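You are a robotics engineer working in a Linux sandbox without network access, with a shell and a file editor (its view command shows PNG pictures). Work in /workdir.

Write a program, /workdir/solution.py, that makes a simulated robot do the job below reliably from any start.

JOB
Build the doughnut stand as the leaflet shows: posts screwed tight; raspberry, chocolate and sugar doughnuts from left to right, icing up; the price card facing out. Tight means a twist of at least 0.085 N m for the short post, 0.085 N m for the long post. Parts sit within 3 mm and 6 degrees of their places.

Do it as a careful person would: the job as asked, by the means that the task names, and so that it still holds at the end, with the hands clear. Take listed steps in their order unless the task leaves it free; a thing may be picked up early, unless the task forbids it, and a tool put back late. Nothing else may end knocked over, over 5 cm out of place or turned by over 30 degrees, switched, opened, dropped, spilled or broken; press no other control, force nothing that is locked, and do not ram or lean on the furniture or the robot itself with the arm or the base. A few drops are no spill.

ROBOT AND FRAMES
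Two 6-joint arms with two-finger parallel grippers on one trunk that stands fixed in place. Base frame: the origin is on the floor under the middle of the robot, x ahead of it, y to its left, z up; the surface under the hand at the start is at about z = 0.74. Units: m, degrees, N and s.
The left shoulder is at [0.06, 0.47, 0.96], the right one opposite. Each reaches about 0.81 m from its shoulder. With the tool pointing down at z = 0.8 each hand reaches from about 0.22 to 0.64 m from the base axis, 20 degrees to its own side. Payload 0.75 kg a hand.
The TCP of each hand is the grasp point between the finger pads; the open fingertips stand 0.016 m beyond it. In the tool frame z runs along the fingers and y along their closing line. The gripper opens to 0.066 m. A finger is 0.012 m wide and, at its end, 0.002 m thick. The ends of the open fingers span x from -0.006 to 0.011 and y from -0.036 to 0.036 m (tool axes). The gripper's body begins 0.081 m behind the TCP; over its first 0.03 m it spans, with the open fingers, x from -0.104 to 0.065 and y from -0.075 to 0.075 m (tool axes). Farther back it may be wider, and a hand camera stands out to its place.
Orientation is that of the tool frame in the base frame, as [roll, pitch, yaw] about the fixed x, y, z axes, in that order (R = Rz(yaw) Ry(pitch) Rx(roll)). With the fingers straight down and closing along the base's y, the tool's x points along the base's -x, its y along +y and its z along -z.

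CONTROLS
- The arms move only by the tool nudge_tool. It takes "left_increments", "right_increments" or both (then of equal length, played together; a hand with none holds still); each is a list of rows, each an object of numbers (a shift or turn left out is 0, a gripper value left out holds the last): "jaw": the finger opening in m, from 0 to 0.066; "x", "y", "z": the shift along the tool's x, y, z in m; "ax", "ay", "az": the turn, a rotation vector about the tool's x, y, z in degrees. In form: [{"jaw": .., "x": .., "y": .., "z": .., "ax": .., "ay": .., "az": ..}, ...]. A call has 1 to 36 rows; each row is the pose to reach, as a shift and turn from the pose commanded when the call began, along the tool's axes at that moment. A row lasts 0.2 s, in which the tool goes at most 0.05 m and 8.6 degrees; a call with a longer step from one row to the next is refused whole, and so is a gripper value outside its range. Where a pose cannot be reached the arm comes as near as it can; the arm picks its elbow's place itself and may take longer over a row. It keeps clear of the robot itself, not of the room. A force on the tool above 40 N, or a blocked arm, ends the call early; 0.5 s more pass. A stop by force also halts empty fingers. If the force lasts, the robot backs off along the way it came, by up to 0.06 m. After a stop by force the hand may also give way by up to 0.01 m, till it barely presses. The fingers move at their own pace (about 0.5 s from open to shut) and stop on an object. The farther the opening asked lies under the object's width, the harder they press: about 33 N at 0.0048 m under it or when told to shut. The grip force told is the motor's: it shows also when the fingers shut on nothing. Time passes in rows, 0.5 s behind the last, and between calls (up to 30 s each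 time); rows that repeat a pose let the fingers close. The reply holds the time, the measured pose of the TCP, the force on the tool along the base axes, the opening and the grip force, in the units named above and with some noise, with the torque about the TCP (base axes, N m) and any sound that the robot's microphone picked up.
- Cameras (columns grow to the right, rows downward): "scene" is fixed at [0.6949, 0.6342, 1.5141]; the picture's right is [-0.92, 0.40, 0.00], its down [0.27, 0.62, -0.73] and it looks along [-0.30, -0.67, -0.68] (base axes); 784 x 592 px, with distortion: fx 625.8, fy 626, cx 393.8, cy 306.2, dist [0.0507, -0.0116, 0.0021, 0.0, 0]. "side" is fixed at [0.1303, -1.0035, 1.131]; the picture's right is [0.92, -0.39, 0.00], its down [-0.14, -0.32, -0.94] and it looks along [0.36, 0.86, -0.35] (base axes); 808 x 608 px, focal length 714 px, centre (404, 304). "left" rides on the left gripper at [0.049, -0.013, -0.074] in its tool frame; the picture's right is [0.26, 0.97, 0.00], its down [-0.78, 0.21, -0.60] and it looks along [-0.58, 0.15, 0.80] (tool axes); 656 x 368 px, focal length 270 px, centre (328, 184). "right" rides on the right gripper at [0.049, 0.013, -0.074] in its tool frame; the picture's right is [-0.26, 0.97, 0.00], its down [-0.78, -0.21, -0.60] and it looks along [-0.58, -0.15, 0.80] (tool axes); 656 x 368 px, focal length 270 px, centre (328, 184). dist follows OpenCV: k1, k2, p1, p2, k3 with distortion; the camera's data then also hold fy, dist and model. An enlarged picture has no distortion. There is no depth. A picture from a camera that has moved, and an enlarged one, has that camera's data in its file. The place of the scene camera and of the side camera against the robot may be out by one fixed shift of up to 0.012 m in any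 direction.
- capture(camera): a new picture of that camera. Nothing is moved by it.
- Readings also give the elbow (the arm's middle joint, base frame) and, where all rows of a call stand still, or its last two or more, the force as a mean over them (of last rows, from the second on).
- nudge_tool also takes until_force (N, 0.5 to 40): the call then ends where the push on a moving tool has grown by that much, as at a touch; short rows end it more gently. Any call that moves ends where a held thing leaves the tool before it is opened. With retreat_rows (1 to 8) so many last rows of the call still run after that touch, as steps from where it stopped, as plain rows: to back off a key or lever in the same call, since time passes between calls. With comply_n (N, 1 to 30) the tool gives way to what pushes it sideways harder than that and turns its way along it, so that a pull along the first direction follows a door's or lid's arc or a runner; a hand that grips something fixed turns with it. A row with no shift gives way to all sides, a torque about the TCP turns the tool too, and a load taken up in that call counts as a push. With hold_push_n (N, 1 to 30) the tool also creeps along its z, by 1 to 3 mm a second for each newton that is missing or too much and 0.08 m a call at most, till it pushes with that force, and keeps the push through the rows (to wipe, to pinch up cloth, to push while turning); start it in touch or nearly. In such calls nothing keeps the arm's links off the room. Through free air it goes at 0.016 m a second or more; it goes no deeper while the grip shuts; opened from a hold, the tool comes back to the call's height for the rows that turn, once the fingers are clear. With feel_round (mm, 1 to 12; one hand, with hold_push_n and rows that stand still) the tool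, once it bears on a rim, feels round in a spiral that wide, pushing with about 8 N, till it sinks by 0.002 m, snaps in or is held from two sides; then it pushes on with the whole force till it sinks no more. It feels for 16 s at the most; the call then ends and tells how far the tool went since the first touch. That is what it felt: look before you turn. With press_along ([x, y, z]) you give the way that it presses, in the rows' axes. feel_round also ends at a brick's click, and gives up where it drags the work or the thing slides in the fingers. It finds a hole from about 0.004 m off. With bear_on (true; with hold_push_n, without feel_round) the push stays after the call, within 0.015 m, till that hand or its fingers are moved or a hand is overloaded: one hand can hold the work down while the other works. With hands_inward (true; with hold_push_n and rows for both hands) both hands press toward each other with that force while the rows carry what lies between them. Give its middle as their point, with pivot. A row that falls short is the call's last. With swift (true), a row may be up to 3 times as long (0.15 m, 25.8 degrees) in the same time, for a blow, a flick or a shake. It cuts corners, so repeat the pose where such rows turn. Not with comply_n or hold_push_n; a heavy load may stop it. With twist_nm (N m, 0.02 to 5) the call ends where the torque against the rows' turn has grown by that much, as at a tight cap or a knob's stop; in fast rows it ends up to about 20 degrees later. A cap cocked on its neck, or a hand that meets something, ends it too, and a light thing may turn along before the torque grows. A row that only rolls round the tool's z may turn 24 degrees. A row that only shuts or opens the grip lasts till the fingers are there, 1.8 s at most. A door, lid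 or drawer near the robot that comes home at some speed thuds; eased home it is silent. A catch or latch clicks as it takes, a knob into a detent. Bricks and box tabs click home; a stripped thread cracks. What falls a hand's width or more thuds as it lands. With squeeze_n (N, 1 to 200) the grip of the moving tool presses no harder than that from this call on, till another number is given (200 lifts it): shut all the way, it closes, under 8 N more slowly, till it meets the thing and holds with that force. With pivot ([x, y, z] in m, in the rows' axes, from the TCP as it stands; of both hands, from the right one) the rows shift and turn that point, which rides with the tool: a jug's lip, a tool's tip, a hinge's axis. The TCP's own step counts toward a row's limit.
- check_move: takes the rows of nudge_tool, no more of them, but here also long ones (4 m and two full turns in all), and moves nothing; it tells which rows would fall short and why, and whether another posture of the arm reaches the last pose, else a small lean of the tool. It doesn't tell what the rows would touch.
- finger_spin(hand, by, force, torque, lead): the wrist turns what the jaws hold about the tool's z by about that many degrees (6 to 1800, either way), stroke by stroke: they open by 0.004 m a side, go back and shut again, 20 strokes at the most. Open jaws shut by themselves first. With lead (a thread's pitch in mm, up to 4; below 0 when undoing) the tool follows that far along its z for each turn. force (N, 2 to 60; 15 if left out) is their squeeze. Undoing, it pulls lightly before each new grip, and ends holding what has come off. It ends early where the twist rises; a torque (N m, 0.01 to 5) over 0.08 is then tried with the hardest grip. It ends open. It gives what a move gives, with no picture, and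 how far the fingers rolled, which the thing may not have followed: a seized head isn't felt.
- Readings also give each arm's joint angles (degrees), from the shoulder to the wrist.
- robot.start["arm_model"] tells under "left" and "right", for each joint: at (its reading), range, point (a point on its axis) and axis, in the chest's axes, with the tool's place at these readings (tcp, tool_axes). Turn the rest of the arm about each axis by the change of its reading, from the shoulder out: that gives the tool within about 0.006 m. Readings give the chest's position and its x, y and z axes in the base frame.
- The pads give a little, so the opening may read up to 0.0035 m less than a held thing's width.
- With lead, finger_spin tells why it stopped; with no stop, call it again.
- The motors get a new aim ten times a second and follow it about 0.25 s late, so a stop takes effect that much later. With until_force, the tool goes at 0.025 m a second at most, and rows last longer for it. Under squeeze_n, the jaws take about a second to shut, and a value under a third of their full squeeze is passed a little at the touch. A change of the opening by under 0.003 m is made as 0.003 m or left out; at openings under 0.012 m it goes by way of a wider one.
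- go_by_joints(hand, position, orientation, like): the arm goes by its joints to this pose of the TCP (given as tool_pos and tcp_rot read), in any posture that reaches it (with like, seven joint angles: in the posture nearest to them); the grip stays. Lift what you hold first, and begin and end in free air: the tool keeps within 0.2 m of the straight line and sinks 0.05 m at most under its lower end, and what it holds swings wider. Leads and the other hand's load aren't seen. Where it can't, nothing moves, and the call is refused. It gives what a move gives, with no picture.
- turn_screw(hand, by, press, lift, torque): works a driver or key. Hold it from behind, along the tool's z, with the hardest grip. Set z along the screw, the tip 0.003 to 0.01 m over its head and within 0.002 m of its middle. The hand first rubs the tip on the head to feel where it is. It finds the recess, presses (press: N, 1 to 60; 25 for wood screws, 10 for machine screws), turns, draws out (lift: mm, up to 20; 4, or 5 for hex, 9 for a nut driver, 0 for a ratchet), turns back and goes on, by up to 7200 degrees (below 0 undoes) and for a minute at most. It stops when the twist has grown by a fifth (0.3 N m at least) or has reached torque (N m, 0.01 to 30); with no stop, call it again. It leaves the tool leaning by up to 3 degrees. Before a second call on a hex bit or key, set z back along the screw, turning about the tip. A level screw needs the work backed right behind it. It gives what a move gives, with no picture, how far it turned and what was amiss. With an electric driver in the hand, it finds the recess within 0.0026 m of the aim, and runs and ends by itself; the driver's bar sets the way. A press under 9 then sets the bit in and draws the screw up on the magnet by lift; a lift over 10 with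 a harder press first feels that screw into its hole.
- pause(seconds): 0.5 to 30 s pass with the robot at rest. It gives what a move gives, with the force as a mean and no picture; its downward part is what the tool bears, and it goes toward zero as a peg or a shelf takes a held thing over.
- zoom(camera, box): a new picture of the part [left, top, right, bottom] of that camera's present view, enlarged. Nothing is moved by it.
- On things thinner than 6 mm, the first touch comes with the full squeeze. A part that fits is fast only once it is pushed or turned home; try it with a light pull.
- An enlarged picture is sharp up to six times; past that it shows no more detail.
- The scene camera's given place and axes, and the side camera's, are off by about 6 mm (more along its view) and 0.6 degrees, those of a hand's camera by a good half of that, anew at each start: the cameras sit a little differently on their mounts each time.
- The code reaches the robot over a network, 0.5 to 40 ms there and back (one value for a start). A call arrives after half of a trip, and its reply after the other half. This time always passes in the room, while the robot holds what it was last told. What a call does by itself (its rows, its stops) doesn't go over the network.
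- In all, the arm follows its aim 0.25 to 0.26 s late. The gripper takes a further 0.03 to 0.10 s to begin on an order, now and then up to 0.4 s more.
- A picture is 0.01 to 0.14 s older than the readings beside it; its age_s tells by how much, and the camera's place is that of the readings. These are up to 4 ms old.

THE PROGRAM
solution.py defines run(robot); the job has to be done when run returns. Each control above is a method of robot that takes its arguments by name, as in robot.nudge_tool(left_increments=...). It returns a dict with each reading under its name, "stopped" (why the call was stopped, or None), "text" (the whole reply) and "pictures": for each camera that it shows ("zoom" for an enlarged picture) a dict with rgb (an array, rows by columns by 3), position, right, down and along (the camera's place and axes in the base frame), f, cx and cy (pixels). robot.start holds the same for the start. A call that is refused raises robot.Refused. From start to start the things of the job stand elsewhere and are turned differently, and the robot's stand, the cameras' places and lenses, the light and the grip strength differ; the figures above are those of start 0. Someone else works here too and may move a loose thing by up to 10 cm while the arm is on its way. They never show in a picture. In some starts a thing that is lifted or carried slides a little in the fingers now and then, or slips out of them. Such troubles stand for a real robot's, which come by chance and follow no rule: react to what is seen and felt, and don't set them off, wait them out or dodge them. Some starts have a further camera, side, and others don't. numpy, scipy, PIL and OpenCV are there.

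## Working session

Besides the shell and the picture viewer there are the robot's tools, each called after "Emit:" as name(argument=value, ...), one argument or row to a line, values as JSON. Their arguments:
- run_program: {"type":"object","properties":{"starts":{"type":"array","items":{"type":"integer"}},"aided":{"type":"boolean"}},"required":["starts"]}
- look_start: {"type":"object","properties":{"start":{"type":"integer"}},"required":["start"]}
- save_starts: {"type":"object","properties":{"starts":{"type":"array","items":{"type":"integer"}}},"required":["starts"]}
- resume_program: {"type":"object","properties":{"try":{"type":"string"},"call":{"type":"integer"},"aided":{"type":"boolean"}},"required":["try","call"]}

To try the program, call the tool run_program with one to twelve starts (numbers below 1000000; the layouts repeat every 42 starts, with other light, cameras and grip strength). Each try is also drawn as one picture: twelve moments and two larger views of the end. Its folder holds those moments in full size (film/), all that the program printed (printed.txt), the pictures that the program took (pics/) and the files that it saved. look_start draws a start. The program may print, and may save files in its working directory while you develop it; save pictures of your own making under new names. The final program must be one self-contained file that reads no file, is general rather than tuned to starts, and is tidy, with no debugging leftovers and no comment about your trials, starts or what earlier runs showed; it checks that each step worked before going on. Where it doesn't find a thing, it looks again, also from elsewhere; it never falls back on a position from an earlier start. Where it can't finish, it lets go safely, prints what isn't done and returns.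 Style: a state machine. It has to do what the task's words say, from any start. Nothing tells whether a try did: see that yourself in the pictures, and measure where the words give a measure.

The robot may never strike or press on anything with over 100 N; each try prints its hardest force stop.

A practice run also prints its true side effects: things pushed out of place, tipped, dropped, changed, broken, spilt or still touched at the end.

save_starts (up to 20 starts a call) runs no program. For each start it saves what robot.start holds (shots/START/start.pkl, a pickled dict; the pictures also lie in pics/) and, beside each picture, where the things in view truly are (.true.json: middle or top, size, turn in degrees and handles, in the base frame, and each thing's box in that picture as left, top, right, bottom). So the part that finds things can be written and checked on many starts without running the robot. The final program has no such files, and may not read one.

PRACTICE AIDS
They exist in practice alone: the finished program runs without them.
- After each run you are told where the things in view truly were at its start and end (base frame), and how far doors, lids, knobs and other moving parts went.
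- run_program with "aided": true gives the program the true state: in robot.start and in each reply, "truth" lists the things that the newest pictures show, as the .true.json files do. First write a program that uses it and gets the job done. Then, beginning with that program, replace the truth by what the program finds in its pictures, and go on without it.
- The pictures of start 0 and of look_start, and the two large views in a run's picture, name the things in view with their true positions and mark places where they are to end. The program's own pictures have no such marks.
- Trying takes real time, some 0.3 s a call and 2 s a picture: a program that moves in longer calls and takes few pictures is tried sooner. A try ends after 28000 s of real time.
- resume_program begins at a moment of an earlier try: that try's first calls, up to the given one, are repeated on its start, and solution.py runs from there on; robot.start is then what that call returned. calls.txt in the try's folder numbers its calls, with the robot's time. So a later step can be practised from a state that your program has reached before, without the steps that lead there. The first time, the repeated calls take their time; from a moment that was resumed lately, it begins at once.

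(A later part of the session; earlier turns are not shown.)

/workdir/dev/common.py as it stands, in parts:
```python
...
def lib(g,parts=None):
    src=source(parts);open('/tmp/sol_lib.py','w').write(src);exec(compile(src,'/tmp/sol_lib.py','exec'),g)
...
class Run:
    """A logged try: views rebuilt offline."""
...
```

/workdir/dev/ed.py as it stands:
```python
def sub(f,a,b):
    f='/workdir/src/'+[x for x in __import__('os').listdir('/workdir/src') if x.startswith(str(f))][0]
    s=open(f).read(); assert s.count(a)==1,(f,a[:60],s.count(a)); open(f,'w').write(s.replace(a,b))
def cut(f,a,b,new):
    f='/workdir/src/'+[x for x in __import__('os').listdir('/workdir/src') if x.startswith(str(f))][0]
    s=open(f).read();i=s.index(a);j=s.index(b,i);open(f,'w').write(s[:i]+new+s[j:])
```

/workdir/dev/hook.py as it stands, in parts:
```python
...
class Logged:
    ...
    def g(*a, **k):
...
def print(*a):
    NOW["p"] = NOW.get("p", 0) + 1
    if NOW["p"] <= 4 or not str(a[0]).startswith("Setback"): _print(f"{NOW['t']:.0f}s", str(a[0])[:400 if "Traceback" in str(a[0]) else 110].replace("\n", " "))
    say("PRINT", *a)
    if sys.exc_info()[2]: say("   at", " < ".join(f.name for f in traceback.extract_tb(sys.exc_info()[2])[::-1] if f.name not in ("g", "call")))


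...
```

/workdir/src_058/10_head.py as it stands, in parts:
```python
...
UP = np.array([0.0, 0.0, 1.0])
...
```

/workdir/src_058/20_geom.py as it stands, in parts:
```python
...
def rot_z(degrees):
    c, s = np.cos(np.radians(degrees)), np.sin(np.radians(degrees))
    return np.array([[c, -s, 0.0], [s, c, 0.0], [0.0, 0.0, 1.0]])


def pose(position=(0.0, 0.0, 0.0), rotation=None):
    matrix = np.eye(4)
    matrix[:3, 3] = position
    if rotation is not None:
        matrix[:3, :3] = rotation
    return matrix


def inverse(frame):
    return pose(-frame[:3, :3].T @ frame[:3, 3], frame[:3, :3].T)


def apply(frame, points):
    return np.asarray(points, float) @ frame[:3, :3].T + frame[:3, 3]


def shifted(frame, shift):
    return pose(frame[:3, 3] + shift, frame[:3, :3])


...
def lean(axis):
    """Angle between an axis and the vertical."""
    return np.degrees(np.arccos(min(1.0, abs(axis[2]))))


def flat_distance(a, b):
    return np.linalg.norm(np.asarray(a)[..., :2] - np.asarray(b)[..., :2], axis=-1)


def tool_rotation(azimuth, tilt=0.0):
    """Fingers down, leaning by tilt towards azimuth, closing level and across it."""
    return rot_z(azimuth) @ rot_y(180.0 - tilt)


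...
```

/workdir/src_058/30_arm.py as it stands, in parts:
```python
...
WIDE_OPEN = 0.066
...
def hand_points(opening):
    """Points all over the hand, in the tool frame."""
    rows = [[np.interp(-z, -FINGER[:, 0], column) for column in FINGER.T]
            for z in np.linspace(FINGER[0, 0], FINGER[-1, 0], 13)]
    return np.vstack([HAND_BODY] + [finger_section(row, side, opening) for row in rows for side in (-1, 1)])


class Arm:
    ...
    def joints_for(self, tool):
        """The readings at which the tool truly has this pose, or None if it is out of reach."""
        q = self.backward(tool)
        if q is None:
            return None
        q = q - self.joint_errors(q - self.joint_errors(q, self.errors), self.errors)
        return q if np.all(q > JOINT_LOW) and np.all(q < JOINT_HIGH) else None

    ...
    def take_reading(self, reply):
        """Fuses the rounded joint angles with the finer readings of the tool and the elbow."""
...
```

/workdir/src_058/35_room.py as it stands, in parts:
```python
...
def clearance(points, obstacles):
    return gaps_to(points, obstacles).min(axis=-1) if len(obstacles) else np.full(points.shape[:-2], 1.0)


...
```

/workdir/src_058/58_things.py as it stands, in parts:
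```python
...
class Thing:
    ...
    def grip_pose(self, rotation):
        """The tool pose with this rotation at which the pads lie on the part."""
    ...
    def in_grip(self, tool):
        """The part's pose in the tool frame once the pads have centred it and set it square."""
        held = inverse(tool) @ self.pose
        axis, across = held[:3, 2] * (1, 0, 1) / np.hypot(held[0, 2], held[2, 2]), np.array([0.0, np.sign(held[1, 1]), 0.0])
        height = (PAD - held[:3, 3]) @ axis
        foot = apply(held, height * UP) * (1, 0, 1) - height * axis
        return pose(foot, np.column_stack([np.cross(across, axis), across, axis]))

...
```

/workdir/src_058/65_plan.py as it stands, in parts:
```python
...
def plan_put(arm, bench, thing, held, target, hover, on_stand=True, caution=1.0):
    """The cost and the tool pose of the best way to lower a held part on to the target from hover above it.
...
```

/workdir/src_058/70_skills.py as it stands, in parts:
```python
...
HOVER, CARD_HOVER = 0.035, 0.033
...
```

```bash
cd /workdir; F='veins\|   fit\|== call\|press\|find_base\|roll\|play\|hauled\|outlines'; grep -v "$F" runs/058_start86/trace.txt | awk '$1+0>=1780 && $1+0<1925' | cut -c1-200; sed -n '1,122p;152,290p' src/65_plan.py
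```

```text
1782s c1225 v204    retaken True left tilt 0 0.0493
1790s c1233 v205    stack 1 4 chocolate [0.5 0.9] true [0.6 0.2]
1790s c1233 v205 ferry
1803s c1236 v206 pick right sugar [ 484. -404.  746.] tilt 0 az 10
1818s c1248 v209    held sugar [ 0.1 -0.   0.3] [0. 0. 0.] s1.00
1818s c1248 v209    picked True 0.0505 1.7
1818s c1248 v209 set_down [276. -80. 740.]
1828s c1254 v209 pick left sugar [274.  -78.5 740. ] tilt 10 az -80
1852s c1267 v212    held sugar [-0.6  0.  -0.1] [-0. -0. -0.] s0.99
1852s c1267 v212    picked True 0.051 2.8
1852s c1267 v212 thread_ring 2
1856s c1269 v213    held sugar [ 0.  -0.1 -0.1] [-0. -0. -0.] s0.85
1869s c1279 v214    stack 2 1 sugar [0.5 0.7] true [0. 1.]
1869s c1279 v214 ferry
1881s c1282 v215 pick right sugar [ 586.9 -541.7  745. ] tilt 0 az -70
1896s c1294 v218    held sugar [-0.3 -0.   0.2] [-0.   0.1 -0. ] s0.80
1896s c1294 v218    picked True 0.0484 2.7
1896s c1294 v218 set_down [276. -80. 740.]
1896s c1294 v218 PRINT Setback in DOUGHNUTS: there is no room to set the sugar down
1896s c1294 v218    at set_down < ferry < fetch < doughnuts < work
1908s c1298 v219 put_aside
1908s c1298 v219 PRINT Setback in RECOVER: there is no spot for the sugar
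1908s c1298 v219    at put_aside < recover < work
1914s c1300 v219 put_aside
1914s c1300 v219 PRINT Setback in RECOVER: there is no spot for the sugar
1914s c1300 v219    at put_aside < recover < work
1920s c1304 v220 put_aside
1920s c1304 v220 PRINT Setback in RECOVER: there is no spot for the sugar
1920s c1304 v220    at put_aside < recover < work
# ---------------------------------------------------------------- planning: how to take a part and how to put it
APPROACH, UPRIGHT_REACH, WRIST_REACH, MOST_MOVES = 0.065, 0.567, 156, 5
TILTS = (0, 10, 20, 30, 38, 45, 50)
SLAB_SPOTS = block((-0.12, -0.03, 0.0), (0.12, 0.05, 0.0), 0.03)


def awkwardness(arm, tools, opening, obstacles, caution=1.0):
    """What it costs to pass through these tool poses; infinite if it cannot be done with the due margins."""
    joints = [arm.joints_for(tool) for tool in tools]
    if any(q is None for q in joints):
        return np.inf
    spare = np.minimum(joints - JOINT_LOW - (0, 0, 6, 0, 0, 0), JOINT_HIGH - joints).min()
    if spare < 2.0 * caution:
        return np.inf
    points = hand_points(opening)
    placed = np.array([apply(tool, points) for tool in tools])
    room = clearance(placed, obstacles).min()
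    if room < 0.003 * caution or placed[..., 2].min() < TABLE - 0.001 or placed[:, :len(HAND_BODY), 2].min() < TABLE + 0.014:
        return np.inf
    return (4 * ramp(room, 0.016, 0.003) ** 2 + 2 * ramp(spare, 16.0, 2.0)
            + abs(joints[0][3]) / 60 + abs(joints[0][5]) / 150)


def cheapest(options):
    """Of (cost, choice) pairs the one that costs least; (inf, None) if none can be done."""
    return min((option for option in options if option[0] < np.inf), key=lambda option: option[0],
               default=(np.inf, None))


def pick_options(arm, bench, thing, tilt, without=(), caution=1.0):
    """The cost and the tool rotation of each grip on a part with this tilt, maybe without some of its neighbours."""
    obstacles = bench.obstacles(but=(thing, *without), under=thing.place)
    for rotation in thing.grip_rotations(tilt):
        grip = thing.grip_pose(rotation)
        tools = [grip @ pose((0.0, 0.0, -back)) for back in (0.0, 0.02, APPROACH)] + [shifted(grip, 0.04 * UP)]
        yield awkwardness(arm, tools, thing.open_jaw, obstacles, caution) + 4 * abs(rotation[2, 1]), rotation


def plan_pick(arm, bench, thing, tilt, without=(), caution=1.0):
    return cheapest(pick_options(arm, bench, thing, tilt, without, caution))


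def unseen_marble(arm, tool, stand):
    """The share of the marble that the hand's camera misses from this tool pose."""
    local = apply(inverse(tool @ arm.mount()), stand.place(SLAB_SPOTS))
    return np.mean(np.any(np.abs(local[:, :2]) * HAND_FOCAL > local[:, 2:] * HAND_PICTURE / 2, axis=1))


def plan_glance(arm, bench):
    """A tool pose close to the present one from which more of the marble shows."""
    obstacles = bench.obstacles()
    tools = [shifted(arm.tool, (x, y, 0.03)) @ pose(rotation=rot_y(tilt))
             for x in (-0.03, 0.0, 0.03) for y in (-0.03, 0.0, 0.03) for tilt in (0, 10)]
    return cheapest((awkwardness(arm, [tool], arm.opening, obstacles) + 30 * unseen_marble(arm, tool, bench.stand), tool)
                    for tool in tools if clearance(apply(tool, moving_points(arm)), obstacles) > 0.01)[1]


def plan_put(arm, bench, thing, held, target, hover, on_stand=True, caution=1.0):
    """The cost and the tool pose of the best way to lower a held part on to the target from hover above it.

    A doughnut may be let go a little above its place, where the hand would meet the post's top.
    """
    obstacles = bench.obstacles(but=[thing], under=target[:3, 3])

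    def option(spin):
        tool = target @ pose(rotation=rot_z(spin)) @ inverse(held)
        above = shifted(tool, hover * UP)
        unseen = unseen_marble(arm, above, bench.stand) if on_stand else 0.0
        for drop in (0.0, 0.006, 0.012, 0.018) if on_stand and thing.is_ring else (0.0,):
            low = shifted(tool, drop * UP)
            tools = [low, shifted(low, 0.02 * UP), shifted(low, 0.05 * UP), above, low @ pose((0.0, 0.0, -0.04))]
            cost = awkwardness(arm, tools, thing.release_jaw, obstacles, caution)
            yield cost + drop / 0.006 + 3 * unseen, low
            if cost < 2.0:
                return

    spins = (0,) if thing.kind == "card" else range(0, 360, 10)
    return cheapest(choice for spin in spins for choice in option(spin))


def fitting_tilts(thing):
    """The tilts of the hand with which a part can be fitted, or turned over."""
    return {"card": (0, -12, 12, 24), "disc": TILTS[:2], OVERTURNED: TILTS[-1:]}.get(thing.kind, TILTS[:-1])


def ferry_tilts(thing):
    """The tilts of the hand against a part with which it can be set down upright."""
    return TILTS if thing.is_upright else TILTS + (-15, -30) if thing.is_round else (45, 55, 65, 75, -45, -55, -65)


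def plan_fitting(arm, bench, thing, target, hover, caution=1.0):
    """The cost and the tool rotation of a grip with which a part can go straight to its place on the stand.

    Only for the card does it matter there from which side it was taken.
    """
    def options(tilt):
        grips = list(pick_options(arm, bench, thing, tilt, caution=caution))
        for cost, rotation in grips if thing.kind == "card" else [cheapest(grips)]:
            if cost < np.inf:
                put = plan_put(arm, bench, thing, thing.in_grip(thing.grip_pose(rotation)), target, hover, caution=caution)[0]
                yield cost + put + abs(tilt) / 12 + 3 * (tilt > 30), rotation

    return cheapest(option for tilt in fitting_tilts(thing) if thing.is_upright for option in options(tilt))


def best_fitting(arm, bench, thing, target, hover):
    """What fitting a round part would cost if it lay handy for this arm."""
    return min(tilt / 12 + plan_put(arm, bench, thing, inverse(thing.grip_pose(tool_rotation(0, tilt))) @ thing.pose,
                                    target, hover)[0] for tilt in TILTS[:3])


def plan_looks(bench, looks, working):
    """Of (handicap, arm, tool pose) looks at the stand up to four unlike ones, the best first: arm and tool pose."""
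    obstacles, ways = bench.obstacles(), []
    options = [(handicap + awkwardness(arm, [tool], WIDE_OPEN, obstacles) + 3 * unseen_marble(arm, tool, bench.stand)
                + 4 * (arm is not working) + 12 * bench.stand.dazzles(arm), (arm, tool)) for handicap, arm, tool in looks]
    while len(ways) < 4 and (way := cheapest(options)[1]) is not None:
        ways.append(way)
        options = [(cost + 5 * (arm is way[0]), (arm, tool)) for cost, (arm, tool) in options
                   if arm is not way[0] or tool[:3, 1] @ way[1][:3, 1] < 0.6]
    return ways

    return cheapest(option(arm, tool_rotation(azimuth, tilt), rise) for arm in arms for tilt in TILTS
                    for azimuth in range(0, 360, 15) for rise in (0.001, 0.005))[1]


class Spots:
    """The free spots for a part, each with how ill it suits the arm that is to take the part from there."""

    def __init__(self, bench, thing, receiver, keep_off=()):
        self.bench, self.thing, self.receiver, self.grip_costs = bench, thing, receiver, {}
        others = [part for part in bench.obstacles(but=[thing]) if part is not bench.tray] + list(keep_off)
        gap = np.min([footprint_gap(MAP, part) for part in others], axis=0)
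        away, span = flat_distance(MAP, thing.place), flat_distance(MAP, receiver.shoulder)
        free = (gap > 0.042) & (bench.margins > 0.05) & (np.abs(footprint_gap(MAP, bench.tray)) > 0.04)
        strains = 25 * np.maximum(span - 0.56, 0.0) + 4 * ramp(gap, 0.09, 0.042) ** 2 + 2 * away
        self.strains = np.where(free & (away > 0.04), strains, np.inf)

    def grip_cost(self, spot):
        key, moved = tuple(spot[:2, 3]), Thing(self.thing.kind, spot)
        if key not in self.grip_costs:
            self.grip_costs[key] = 15.0
            for tilt in dict.fromkeys(fitting_tilts(moved) + TILTS):
                if plan_pick(self.receiver, self.bench, moved, tilt, without=[self.thing])[1] is not None:
                    self.grip_costs[key] = tilt / 12 + 6 * (tilt not in fitting_tilts(moved)[:4])
                    break
        return self.grip_costs[key]

    def best(self, arm, held, tries=10):
        """The cost and the pose of the best spot on which this arm can set the part down, as it holds it."""
        reach = 0.575 + HAND_LENGTH * np.sin(np.radians(lean(held[:3, 2])))
        strains, best = np.where(flat_distance(MAP, arm.shoulder) < reach, self.strains, np.inf), (np.inf, None)
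        for _ in range(tries):
            place, strain = peak_of(-strains)
            if -strain + 1.0 >= best[0]:
                break
            spot = pose(np.r_[place, self.bench.floor_at(place)])
            cost = plan_put(arm, self.bench, self.thing, held, spot, 0.04, on_stand=False)[0] - strain
            if cost < best[0]:
                best = cheapest([best, (cost + self.grip_cost(spot), spot)])
            strains[flat_distance(MAP, place) < 0.03] = np.inf
        return best


def plan_ferry(arms, bench, thing, receiver, keep_off=(), caution=1.0):
    """How to move a part to a free spot that suits the receiving arm: arm, tool rotation and spot."""
    spots = Spots(bench, thing, receiver, keep_off)

    def option(arm, tilt):
        cost, rotation = plan_pick(arm, bench, thing, tilt, caution=caution)
        if rotation is None:
            return np.inf, None
        put, spot = spots.best(arm, thing.in_grip(thing.grip_pose(rotation)))
        return cost + put + abs(tilt) / 20, (arm, rotation, spot)

    return cheapest(option(arm, tilt) for arm in arms for tilt in ferry_tilts(thing))


def nearest_arm(arms, place):
    return min(arms, key=lambda arm: flat_distance(arm.shoulder, place))


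def plan_clearing(arms, bench, thing, caution):
    """The cost of a ferry for a neighbour that keeps the hands from this part, and the neighbour with that ferry."""
    def ease(without):
        return min(plan_pick(arm, bench, thing, tilt, without=without, caution=caution)[0]
                   for arm in arms for tilt in ferry_tilts(thing))

    def option(other):
        keep_off = [prism(thing.place, TABLE, radius=0.12)]
        cost, plan = plan_ferry(arms, bench, other, nearest_arm(arms, other.place), keep_off, caution)
        return cost + 10 * other.moves, plan and (other, *plan)

    in_the_way = sorted((other for other in bench.things if other is not thing and other.kind != "card"
                         and flat_distance(other.place, thing.place) < 0.16),
                        key=lambda other: -flat_distance(other.place, thing.place))
    for other in list(in_the_way):
        if ease([rest for rest in in_the_way if rest is not other]) < np.inf:
            in_the_way.remove(other)
    return cheapest(map(option, in_the_way)) if ease(in_the_way) < np.inf else (np.inf, None)


def plan_detour(arms, bench, things, receiver):
    """A ferry that brings one of these parts within the receiving arm's grasp; with narrow margins if need be."""
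    for caution in (1.0, 0.1):
        options = [(cost + 3 * thing.moves, (thing, *plan))
                   for thing in things if thing.kind != "card" and thing.moves < MOST_MOVES
                   for cost, plan in [plan_ferry(arms, bench, thing, receiver, caution=caution)] if plan]
        ferry = cheapest(options or [plan_clearing(arms, bench, thing, caution) for thing in things])[1]
        if ferry is not None:
            return ferry
    return None


# ---------------------------------------------------------------- planning: how to drag the base into reach
# Places on the table and the slab's turn are complex numbers here.
DRAG_STEP, DRAG_RADIUS = 0.01, 0.11     # the radius sets how readily the slab turns when it is pulled
DRAG_GRIPS = [(turn, tilt) for tilt in (0, 20, 35) for turn in (90, -90, 60, -60, 120, -120)]
SLAB_RIM = np.array([x + 1j * y for x, y, _ in block(-SLAB / 2, SLAB / 2, 0.03)
                     if np.isclose(abs(x), SLAB[0] / 2) or np.isclose(abs(y), SLAB[1] / 2)])
SLAB_RIM = np.unique(SLAB_RIM)


def planar(points):
    return np.asarray(points)[..., 0] + 1j * np.asarray(points)[..., 1]


def out_of_reach(centre, turn, bench):
    """By how much the slab lies too far off, too near the leaflet or the trunk, or too far turned, to be worked on.

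    One of the hands has to stand upright over each stud, and the left one has to bring the posts and the card.
    Its wrist turns less than a full turn, so the card can be brought any way round only if it can be taken both ways.
    """
    places = centre[..., None] + turn[..., None] * planar(np.vstack([STUDS, SLOT]))
    left, right = (places - planar(SHOULDERS[hand]) for hand in ("left", "right"))
    ahead = ((planar(bench.leaflet[:3, 3]) - places) / planar(bench.leaflet[:3, 0])).real
    reversed_grip = abs(np.angle(-planar(bench.holder[:3, 0]) / planar(bench.holder[:3, 3] - SHOULDERS["left"]), deg=True))
    wrist = np.minimum(np.abs(np.angle(turn[..., None] / left[..., 3:], deg=True)), reversed_grip) - WRIST_REACH
    return np.max([np.minimum(abs(left), abs(right)) - UPRIGHT_REACH, abs(left) - (0.65, 0.65, 0.65, 0.575), 0.08 - ahead,
                   0.235 - places.real, np.broadcast_to(0.002 * wrist, places.shape)], axis=(0, -1))


def dragged(centre, turn, stud, way, steps=20):
    """The slab's centres and turns, a step apart, while a stud is pulled the given way."""
    centres, turns = [], []
    for _ in range(steps):
        lever = turn * stud
        turn = turn * np.exp(1j * (np.conj(lever) * way).imag * DRAG_STEP / (DRAG_RADIUS ** 2 + np.abs(lever) ** 2))
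        centre = centre + lever + way * DRAG_STEP - turn * stud
        centres.append(centre)
        turns.append(turn)
    return np.stack(centres, -1), np.stack(turns, -1)


def drag_grip(arms, bench, stud, shift):
    """The arm and the tool pose with which a stud is best pulled; it closes along the way, or nearly so."""
    obstacles = bench.obstacles(under=bench.stand.place(STUDS[stud] + STUD_HEIGHT * UP))

    def option(arm, turn, tilt):
        rotation = tool_rotation(heading(shift) + turn, tilt)
        tips = bench.stand.place(STUDS[stud]) + (0.003 + 0.0055 * np.sin(np.radians(tilt))) * UP
```

```bash
cd /workdir; sed -n 100,150p dev/hook.py; cat dev/resume.py; cat src/60_bench.py | sed -n 1,75p; cat src/35_room.py | sed -n 1,60p; sed -n 308,320p src/70_skills.py
```

```text
def dev_main(body):
    def run(robot):
        try:
            body(Logged(robot))
        except Exception:
            print(traceback.format_exc(limit=-3))
        _print("calls", NOW["n"], "t", NOW["t"], "views", nviews(), "cpu", round(time.process_time()), "MB", __import__("resource").getrusage(0).ru_maxrss // 1024)
        pickle.dump(LOG, open("log.pkl", "wb")); open("trace.txt", "w").write("\n".join(TRACE) + "\n")
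    return run


def snapshot(job):
    f = job.fitter
    d = state_of(job.bench); d["veins"] = None
    d["extra"] = [{k: v for k, v in vars(t).items() if k not in ("rate", "shape")} for t in job.bench.things]
    return dict(bench=d, arms=[{k: pickle.loads(pickle.dumps(getattr(a, k))) for k in ("errors", "lag_trim", "jaw", "table_tint", "command", "load")} for a in f.arms],
                arm=f.arms.index(f.arm), thing=f.thing and (f.thing.kind, f.thing.pose), held=f.held, call=NOW["n"] + NOW.get("base", 0))


def restore(robot, snap):
    robot.start = dict(robot.start, pictures={h: robot.capture(camera=h)["pictures"][h] for h in ("left", "right")})
    job = Job(robot); f, b = job.fitter, job.bench
    d = dict(snap["bench"])
    b.stand.pose, b.stand.veins = d.pop("pose"), {h: v.astype(np.float32) for h, v in d.pop("veins").items()}
    b.things = [Thing(k, p) for k, p in d.pop("things")]
    for t, e in zip(b.things, d.pop("extra", [])): vars(t).update(e)
    d.pop('racked', 0); d.pop('card_in_holder', 0)
    vars(b).update(d)
    for a, s in zip(f.arms, snap["arms"]): vars(a).update(s); b.stand.tips[a] = None
    f.arm, f.thing, f.held = f.arms[snap["arm"]], snap["thing"] and Thing(*snap["thing"]), snap["held"]
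    NOW["base"] = snap["call"]; job.surveys = 1
    note(what="bench", views=[], **state_of(b))
    return job


wrap_call(Job, "next_step", after=lambda r, j: (note(what="snap", state=r.name, **snapshot(j)), say("== call", NOW["n"] + NOW.get("base", 0), r.name)))


def full(robot):
    if "SNAP" in globals():
        job = restore(robot, SNAP); survey = job.states[State.SURVEY]
        def once():
            job.states[State.SURVEY] = survey
            return job.next_step()
        job.states[State.SURVEY] = once
    else:
        job = Job(robot)
    try: job.work()
    finally: note(what="end", **state_of(job.bench))


# resume.py RUN CALL [experiments]: builds solution.py that goes on from the last snapshot at or before CALL
import sys,pickle,zlib,base64,glob;sys.path.insert(0,'/workdir/dev')
import numpy as np
from common import source
def build(snap,names):
    blob=base64.b64encode(zlib.compress(pickle.dumps(snap))).decode()
    s=source()+open('/workdir/dev/hook.py').read()+f'\nimport zlib,base64\nSNAP=pickle.loads(zlib.decompress(base64.b64decode("{blob}")))\n'+''.join(open(f'/workdir/dev/{a}.py').read() for a in names)
    compile(s,'solution.py','exec');open('/workdir/solution.py','w').write(s);print('resume at call',snap['call'],snap.get('state'),len(s)//1000,'kB')
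if __name__=='__main__':
    log=pickle.load(open(sorted(glob.glob(f'/workdir/runs/{sys.argv[1]}*'))[-1]+'/log.pkl','rb'))
    snap=[e for e in log if e.get('what')=='snap' and e['call']<=int(sys.argv[2])][-1]
    v=[e for e in log if e.get('what')=='bench'][-1]['veins'];v=v if isinstance(v,dict) else dict(left=v,right=v)
    snap['bench']['veins']={h:x.astype(np.float16) for h,x in v.items()}
    build(snap,sys.argv[3:])
# ---------------------------------------------------------------- what is known of the table
SURVEY_SPOTS = ((0.33, 0.55), (0.50, 0.58), (0.66, 0.52), (0.68, 0.28), (0.50, 0.32), (0.33, 0.28),
                (0.33, 0.02), (0.50, 0.04), (0.66, 0.02))
FLOORS = (TABLE + 0.002, TABLE + 0.014, MARBLE, MARBLE + 0.012)     # the heights at which a fallen part is sought
BLANKET = prism((0.5, 0.0), 0.875, (2.0, 2.0))              # covers all that stands on the table, but the leaflet
FAR_SIDE = prism((1.11, 0.0), 1.05, (0.5, 1.0), slope=0.3)  # covers the leaflet, wherever it stands


def box_on_table(frame, size):
    return prism(frame[:3, 3], TABLE + size[2], size[:2] / 2, yaw=heading(frame[:3, 0]))


def footprint_gap(places, obstacle):
    """The level distance from places to an obstacle's foot."""
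    points = np.concatenate([places[..., :2], np.full(places.shape[:-1] + (1,), TABLE - 1.0)], -1)
    return clearance(points[..., None, :], [np.r_[obstacle[:8], 0.0]])


class Bench:
    """The table with all that is on it, and how far the stand is built."""

    def __init__(self):
        self.stand, self.things = Stand(), []
        self.rack = self.holder = self.leaflet = self.tray = self.margins = None
        self.built = [[], [], []]                   # the kinds of the parts on each stud, from the bottom up
        self.turns = [0.0, 0.0, 0.0]                # how far each post has been turned
        self.twists = [0.0, 0.0, 0.0]               # the twist that each post was felt to withstand
        self.card_in_slot = self.inspected = False
        self.offsets = [0.0, 0.0, 0.0]              # how far each top doughnut lay off its post's middle at the end
        self.unchecked = None                       # the stud whose stack has changed since it was last seen

    def stack_top(self, stud):
        """The height at which the next doughnut comes to lie on this stud."""
        return MARBLE + DISC_HEIGHT + RING_HEIGHT * sum(kind in FLAVOURS for kind in self.built[stud])

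    def fixtures(self):
        behind = apply(self.leaflet, (0.1, 0.0, 0.0))
        leaflet = prism(behind, TABLE + LEAFLET[1], (0.1, LEAFLET[0] / 2), yaw=heading(self.leaflet[:3, 0]),
                        slope=LEAFLET_LEAN)
        return [leaflet, box_on_table(self.rack, RACK), box_on_table(self.holder, HOLDER + 0.008 * UP), self.tray]

    def stand_obstacles(self):
        yaw = heading(self.stand.pose[:3, 0])
        parts = [prism(self.stand.pose[:3, 3], MARBLE, SLAB[:2] / 2, yaw=yaw),
                 prism(self.stand.place(SLOT), MARBLE + (CARD[2] if self.card_in_slot else BRASS[2]),
                       BRASS[:2] / 2, yaw=yaw)]
        for stud, kinds in enumerate(self.built):
            place = self.stand.place(STUDS[stud])
            height = DISC_HEIGHT + POST_LENGTHS[POSTS[stud]] + 0.002 if len(kinds) > 1 else STUD_HEIGHT
            parts.append(prism(place, MARBLE + height, radius=POST_RADIUS if len(kinds) > 1 else 0.003))
            if kinds:
                parts.append(prism(place, self.stack_top(stud), radius=RING_RADIUS))
        return parts

    def obstacles(self, but=(), under=None):
        """All that stands on the table, but the given things and what lies under the given place."""
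        if self.holder is None:
            return TRUNK + [BLANKET, FAR_SIDE]
        parts = TRUNK + self.fixtures() + self.stand_obstacles()
        parts += [thing.obstacle() for thing in self.things if thing not in but]
        return [part for part in parts if under is None or part[2] > under[2] + 0.002 or footprint_gap(under, part) > -0.002]

    def floor_at(self, place):
        """The height of what a round part rests on here; half way at the tray's edge."""
        if footprint_gap(np.asarray(place), self.stand_obstacles()[0]) < 0:
            return MARBLE
        return TABLE + (TRAY - TABLE) * ramp(footprint_gap(np.asarray(place), self.tray), 0.024, -0.004)

    def lies_flat(self, thing):
        """Whether a round part lies level on the bare table or tray, clear of all that it could lean on."""
        gaps = [footprint_gap(thing.place, part) for part in self.obstacles(but=[thing]) if part is not self.tray]
        return (thing.pose[2, 2] > 0.998 and thing.place[2] < TRAY + 0.002 and min(gaps) > 0.024
                and not -0.008 < footprint_gap(thing.place, self.tray) < 0.028)

    def wanted(self, kind):
# ---------------------------------------------------------------- keeping clear
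def prism(centre, top, half=(0.0, 0.0), radius=0.0, yaw=0.0, slope=0.0):
    """An obstacle from the table up to top: a box grown by radius, leaning along its x by slope."""
    return np.array([centre[0], centre[1], top, half[0], half[1], radius,
                     np.cos(np.radians(yaw)), np.sin(np.radians(yaw)), slope])


def gaps_to(points, obstacles):
    """The least distance from points (..., n, 3) to each obstacle; below zero inside it."""
    x, y, top, half_x, half_y, radius, cos, sin, slope = np.array(obstacles, np.float32).T
    points = points.astype(np.float32)
    dx, dy, z = points[..., 0:1] - x, points[..., 1:2] - y, points[..., 2:3]
    along = np.abs(dx * cos + dy * sin - slope * (z - TABLE)) - half_x
    across = np.abs(dy * cos - dx * sin) - half_y
    beside = np.hypot(np.maximum(along, 0), np.maximum(across, 0)) + np.minimum(np.maximum(along, across), 0) - radius
    gap = np.hypot(np.maximum(beside, 0), np.maximum(z - top, 0)) + np.minimum(np.maximum(beside, z - top), 0)
    return gap.min(axis=-2)


def clearance(points, obstacles):
    return gaps_to(points, obstacles).min(axis=-1) if len(obstacles) else np.full(points.shape[:-2], 1.0)


def prism_points(part, bottom, margin):
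    """Points all round an upright obstacle, from this height up."""
    x, y, top, half_x, half_y, radius, cos, sin, _ = part
    corners = block((-half_x, -half_y, bottom), (half_x, half_y, top + margin))
    points = corners[:, None] + lathe([(radius + margin, 0.0)], 12)
    return apply(pose((x, y, 0.0), rot_z(heading((cos, sin)))), points.reshape(-1, 3))


GROUND = prism((0.5, 0.0), TRAY, (2.0, 2.0))
TRUNK = [prism((0.0, 0.0), 0.85, (0.18, 0.64))] + [prism(shoulder, 0.90, radius=0.115) for shoulder in SHOULDERS.values()]


def moving_points(arm):
    points = hand_points(arm.opening)
    return points if arm.load is None else np.vstack([points, arm.load])


def raised(arm, tool, height):
    """Joints for this pose lifted to a height, drawn in towards the shoulder as far as that needs."""
    inward = np.r_[arm.shoulder[:2] - tool[:2, 3], 0.0] / flat_distance(arm.shoulder, tool[:3, 3])
    for pull in np.arange(0.0, 0.2, 0.01):
        q = arm.joints_for(shifted(tool, pull * inward + max(0.0, height - tool[2, 3]) * UP))
        if q is not None:
            return q
    return None


def route_clearance(arm, corners, obstacles):
    """By how much a route keeps more than its due distance, which is less near its two ends.

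    An obstacle that the hand is inside of at one end is no excuse for coming too near any other.
    """
    points, route = moving_points(arm), [arm.q]
    for corner in corners:
        route += list(np.linspace(route[-1], corner, int(np.abs(corner - route[-1]).max() / 2.0) + 2)[1:])
    tools = [arm.tool_at(q) for q in route]
    gaps = np.array([gaps_to(apply(tool, points), obstacles) for tool in tools])
        """Moves a part to a spot, having seen that the spot is bare."""
        self.use(arm)
        around = apply(spot, lathe([(radius, 0.005) for radius in (0.01, 0.02, 0.03)], 12))
        for view in self.look_at(spot[:3, 3], 0.25):
            bare = view.sample(view.ground, view.project(around[None])).mean()
            if bare < 0.6 and flat_distance(spot[:3, 3], thing.place) > 0.08:
                raise Setback("a spot that seemed free is taken")
        if self.pick(arm, thing, rotation):
            self.set_down(spot)

    def drag(self, arm, grip, shift):
        """Pulls the base along the table by one of its studs."""
        self.use(arm)
```

```bash
cd /workdir/dev; cat > snapjob.py <<'EOF'
from common import *
def job_at(r,call,g):
    snap=[e for e in r.log if e.get('what')=='snap' and e['call']<=call][-1]
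    job=g['Job'](r.robot);f,b=job.fitter,job.bench
    d=dict(snap['bench']);b.stand.pose=d.pop('pose');d.pop('veins')
    b.stand.veins=[e for e in r.log if e.get('what')=='bench'][-1]['veins']
    b.things=[g['Thing'](k,p) for k,p in d.pop('things')]
    for t,e in zip(b.things,d.pop('extra',[])):vars(t).update(e)
    vars(b).update(d)
    for a,s in zip(f.arms,snap['arms']):vars(a).update(s);b.stand.tips[a]=None
    f.arm=f.arms[snap['arm']]
    return job
EOF
cat > t140.py <<'EOF'
from snapjob import *
lib(globals())
r=Run('058_start86',globals());job=job_at(r,1282,globals());f,b=job.fitter,job.bench
arm=f.arms[1];t=min(b.things,key=lambda t:flat_distance(t.place,(0.587,-0.542)))
spot=pose((0.276,-0.08,0.74))
print(t.pose)
held=t.in_grip(t.grip_pose(tool_rotation(-70)));print(plan_put(arm,b,t,held,spot,0.04,on_stand=False))
fits=[n for n in r.notes if n['what']=='fit' and 215<n['view']<=218]
for n in fits:print(n['found'])
t.pose=fits[-1]['found']
for c in r.calls:
    if 1288<=c['n']<=1294 and 't' in c['reply']:
        arm.take_reading(c['reply']);held=t.in_grip(arm.tool);print(c['n'],arm.opening,lean(held[:3,2]),held[:3,3]*1e3,plan_put(arm,b,t,held,spot,HOVER,on_stand=False,caution=0.3)[0])
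EOF
python3 t140.py
```

```text
[[ 1.   -0.01 -0.08  0.59]
 [-0.01  0.98 -0.19 -0.54]
 [ 0.08  0.19  0.98  0.74]
 [ 0.    0.    0.    1.  ]]
(np.float64(0.05449321983618543), array([[-0.49, -0.87,  0.08,  0.28],
       [-0.86,  0.5 ,  0.14, -0.08],
       [-0.16,  0.  , -0.99,  0.76],
       [ 0.  ,  0.  ,  0.  ,  1.  ]]))
[[ 1.   -0.01 -0.06  0.59]
 [-0.    0.98 -0.19 -0.54]
 [ 0.06  0.19  0.98  0.74]
 [ 0.    0.    0.    1.  ]]
[[ 1.   -0.01 -0.05  0.59]
 [-0.    0.98 -0.18 -0.54]
 [ 0.06  0.18  0.98  0.74]
 [ 0.    0.    0.    1.  ]]
[[-0.99  0.   -0.15  0.  ]
 [ 0.    1.   -0.   -0.  ]
 [ 0.15 -0.   -0.99  0.01]
 [ 0.    0.    0.    1.  ]]
1288 0.0655 3.094345365826041 [716.62  -0.   752.23] inf
1289 0.0655 2.8942242647570304 [713.25  -0.   756.15] inf
1290 0.0655 2.969135068732479 [714.45  -0.   754.72] inf
1291 0.0655 2.9394926314447076 [713.69  -0.   754.66] inf
1292 0.0481 2.756637850964207 [710.44  -0.   755.86] inf
1293 0.0484 2.730684806258492 [709.56  -0.   782.  ] inf
```

```bash
cd /workdir/dev; cat >> t140.py <<'EOF'
t.pose=fits[1]['found'];b.things.remove(t)
c=[c for c in r.calls if c['n']==1292][0];arm.take_reading(c['reply']);held=t.in_grip(arm.tool);print(held,np.linalg.det(held[:3,:3]))
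held=fits[2]['found'];print(held[:3,3]*1e3)
obstacles=b.obstacles(but=[t],under=spot[:3,3])
for spin in range(0,360,40):
    tool=spot@pose(rotation=rot_z(spin))@inverse(held);P=apply(tool,hand_points(WIDE_OPEN))
    print(spin,arm.joints_for(tool),clearance(P,obstacles),P[:,2].min())
EOF
python3 t140.py | tail -15
```

```text
1293 0.0484 2.730684806258492 [709.56  -0.   782.  ] inf
[[-0.99  0.   -0.15  0.  ]
 [ 0.    1.   -0.    0.  ]
 [ 0.15  0.   -0.99  0.01]
 [ 0.    0.    0.    1.  ]] 1.0
[ 4.54 -0.01 13.91]
0 [ 64.64  35.97 100.1  -12.98  40.28  70.79] 0.019529805 0.7372611595212829
40 [ 62.79  34.3  103.56  -6.85  33.77  24.69] 0.02133821 0.7372611595212829
80 [ 60.2   34.25 103.66   4.3   33.57 -26.68] 0.016565904 0.7372611595212829
120 [ 58.28  35.85 100.35  10.84  39.85 -73.21] 0.02582024 0.7372611595212829
160 [  57.95   38.35   95.17   10.23   48.43 -112.31] 0.014250888 0.7372611595212829
200 [  59.2    40.6    90.5     5.54   55.36 -147.5 ] 0.014258163 0.7372611595212829
240 None 0.025853738 0.7372611595212829
280 [ 63.56  40.7   90.31  -7.24  55.62 144.66] 0.016605332 0.7372611595212829
320 [ 64.88  38.48  94.88 -12.07  48.87 109.59] 0.0213639 0.7372611595212829
```

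```bash
cd /workdir/dev; cat >> t140.py <<'EOF'
print('grip',t.grip_pose(tool_rotation(-70))[:3,3]*1e3,t.place*1e3)
for c in r.calls:
    if 1286<=c['n']<=1294 and 't' in c['reply']:
        arm.take_reading(c['reply']);print(c['n'],arm.tool[:3,3]*1e3,arm.q,[(x['centre'],x['tilt']) for x in c['truth'] if flat_distance(x['centre'],t.place)<0.03])
EOF
python3 t140.py | tail -9; cat > e.py <<'EOF'
from ed import *
sub(65,'''    A doughnut may be let go a little above its place, where the hand would meet the post's top.
    """
    obstacles = bench.obstacles(but=[thing], under=target[:3, 3])
''','''    A part may be let go a little above its place, where the hand would meet the table or the post's top.
    """
    obstacles = bench.obstacles(but=[thing], under=target[:3, 3])
    if not on_stand:
        target = shifted(target, max(0.0, -apply(inverse(held), hand_points(thing.release_jaw))[:, 2].min()) * UP)
''')
EOF
python3 e.py; cat >> t140.py <<'EOF'
print(plan_put(arm,b,t,held,spot,HOVER,on_stand=False,caution=0.3)[0])
EOF
python3 t140.py | tail -1
```

```text
320 [ 64.88  38.48  94.88 -12.07  48.87 109.59] 0.0213639 0.7372611595212829
grip [ 586.84 -546.72  763.31] [ 586.24 -541.44  743.59]
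1287 [ 584.34 -549.11  765.97] [-8.14 49.6  69.01 -1.1  61.14 59.25] [([0.587, -0.543, 0.756], 14)]
1288 [ 585.16 -549.51  760.13] [-8.17 50.19 69.09 -1.1  60.16 59.24] [([0.587, -0.543, 0.756], 14)]
1289 [ 583.86 -549.21  760.14] [-8.17 50.19 69.09 -1.08 60.55 59.23] [([0.587, -0.543, 0.756], 14)]
1290 [ 584.38 -549.24  760.2 ] [-8.16 50.18 69.09 -1.08 60.4  59.24] [([0.587, -0.543, 0.756], 14)]
1291 [ 584.01 -548.96  759.69] [-8.14 50.18 69.21 -1.06 60.32 59.24] [([0.587, -0.543, 0.756], 14)]
1292 [ 581.49 -548.35  757.28] [-8.13 50.17 69.76 -1.01 60.11 59.09] [([0.582, -0.545, 0.755], 13)]
1293 [ 578.39 -547.95  781.65] [-8.12 47.15 70.51 -1.07 62.6  58.89] [([0.579, -0.544, 0.78], 13)]
0.05005041633745348
```

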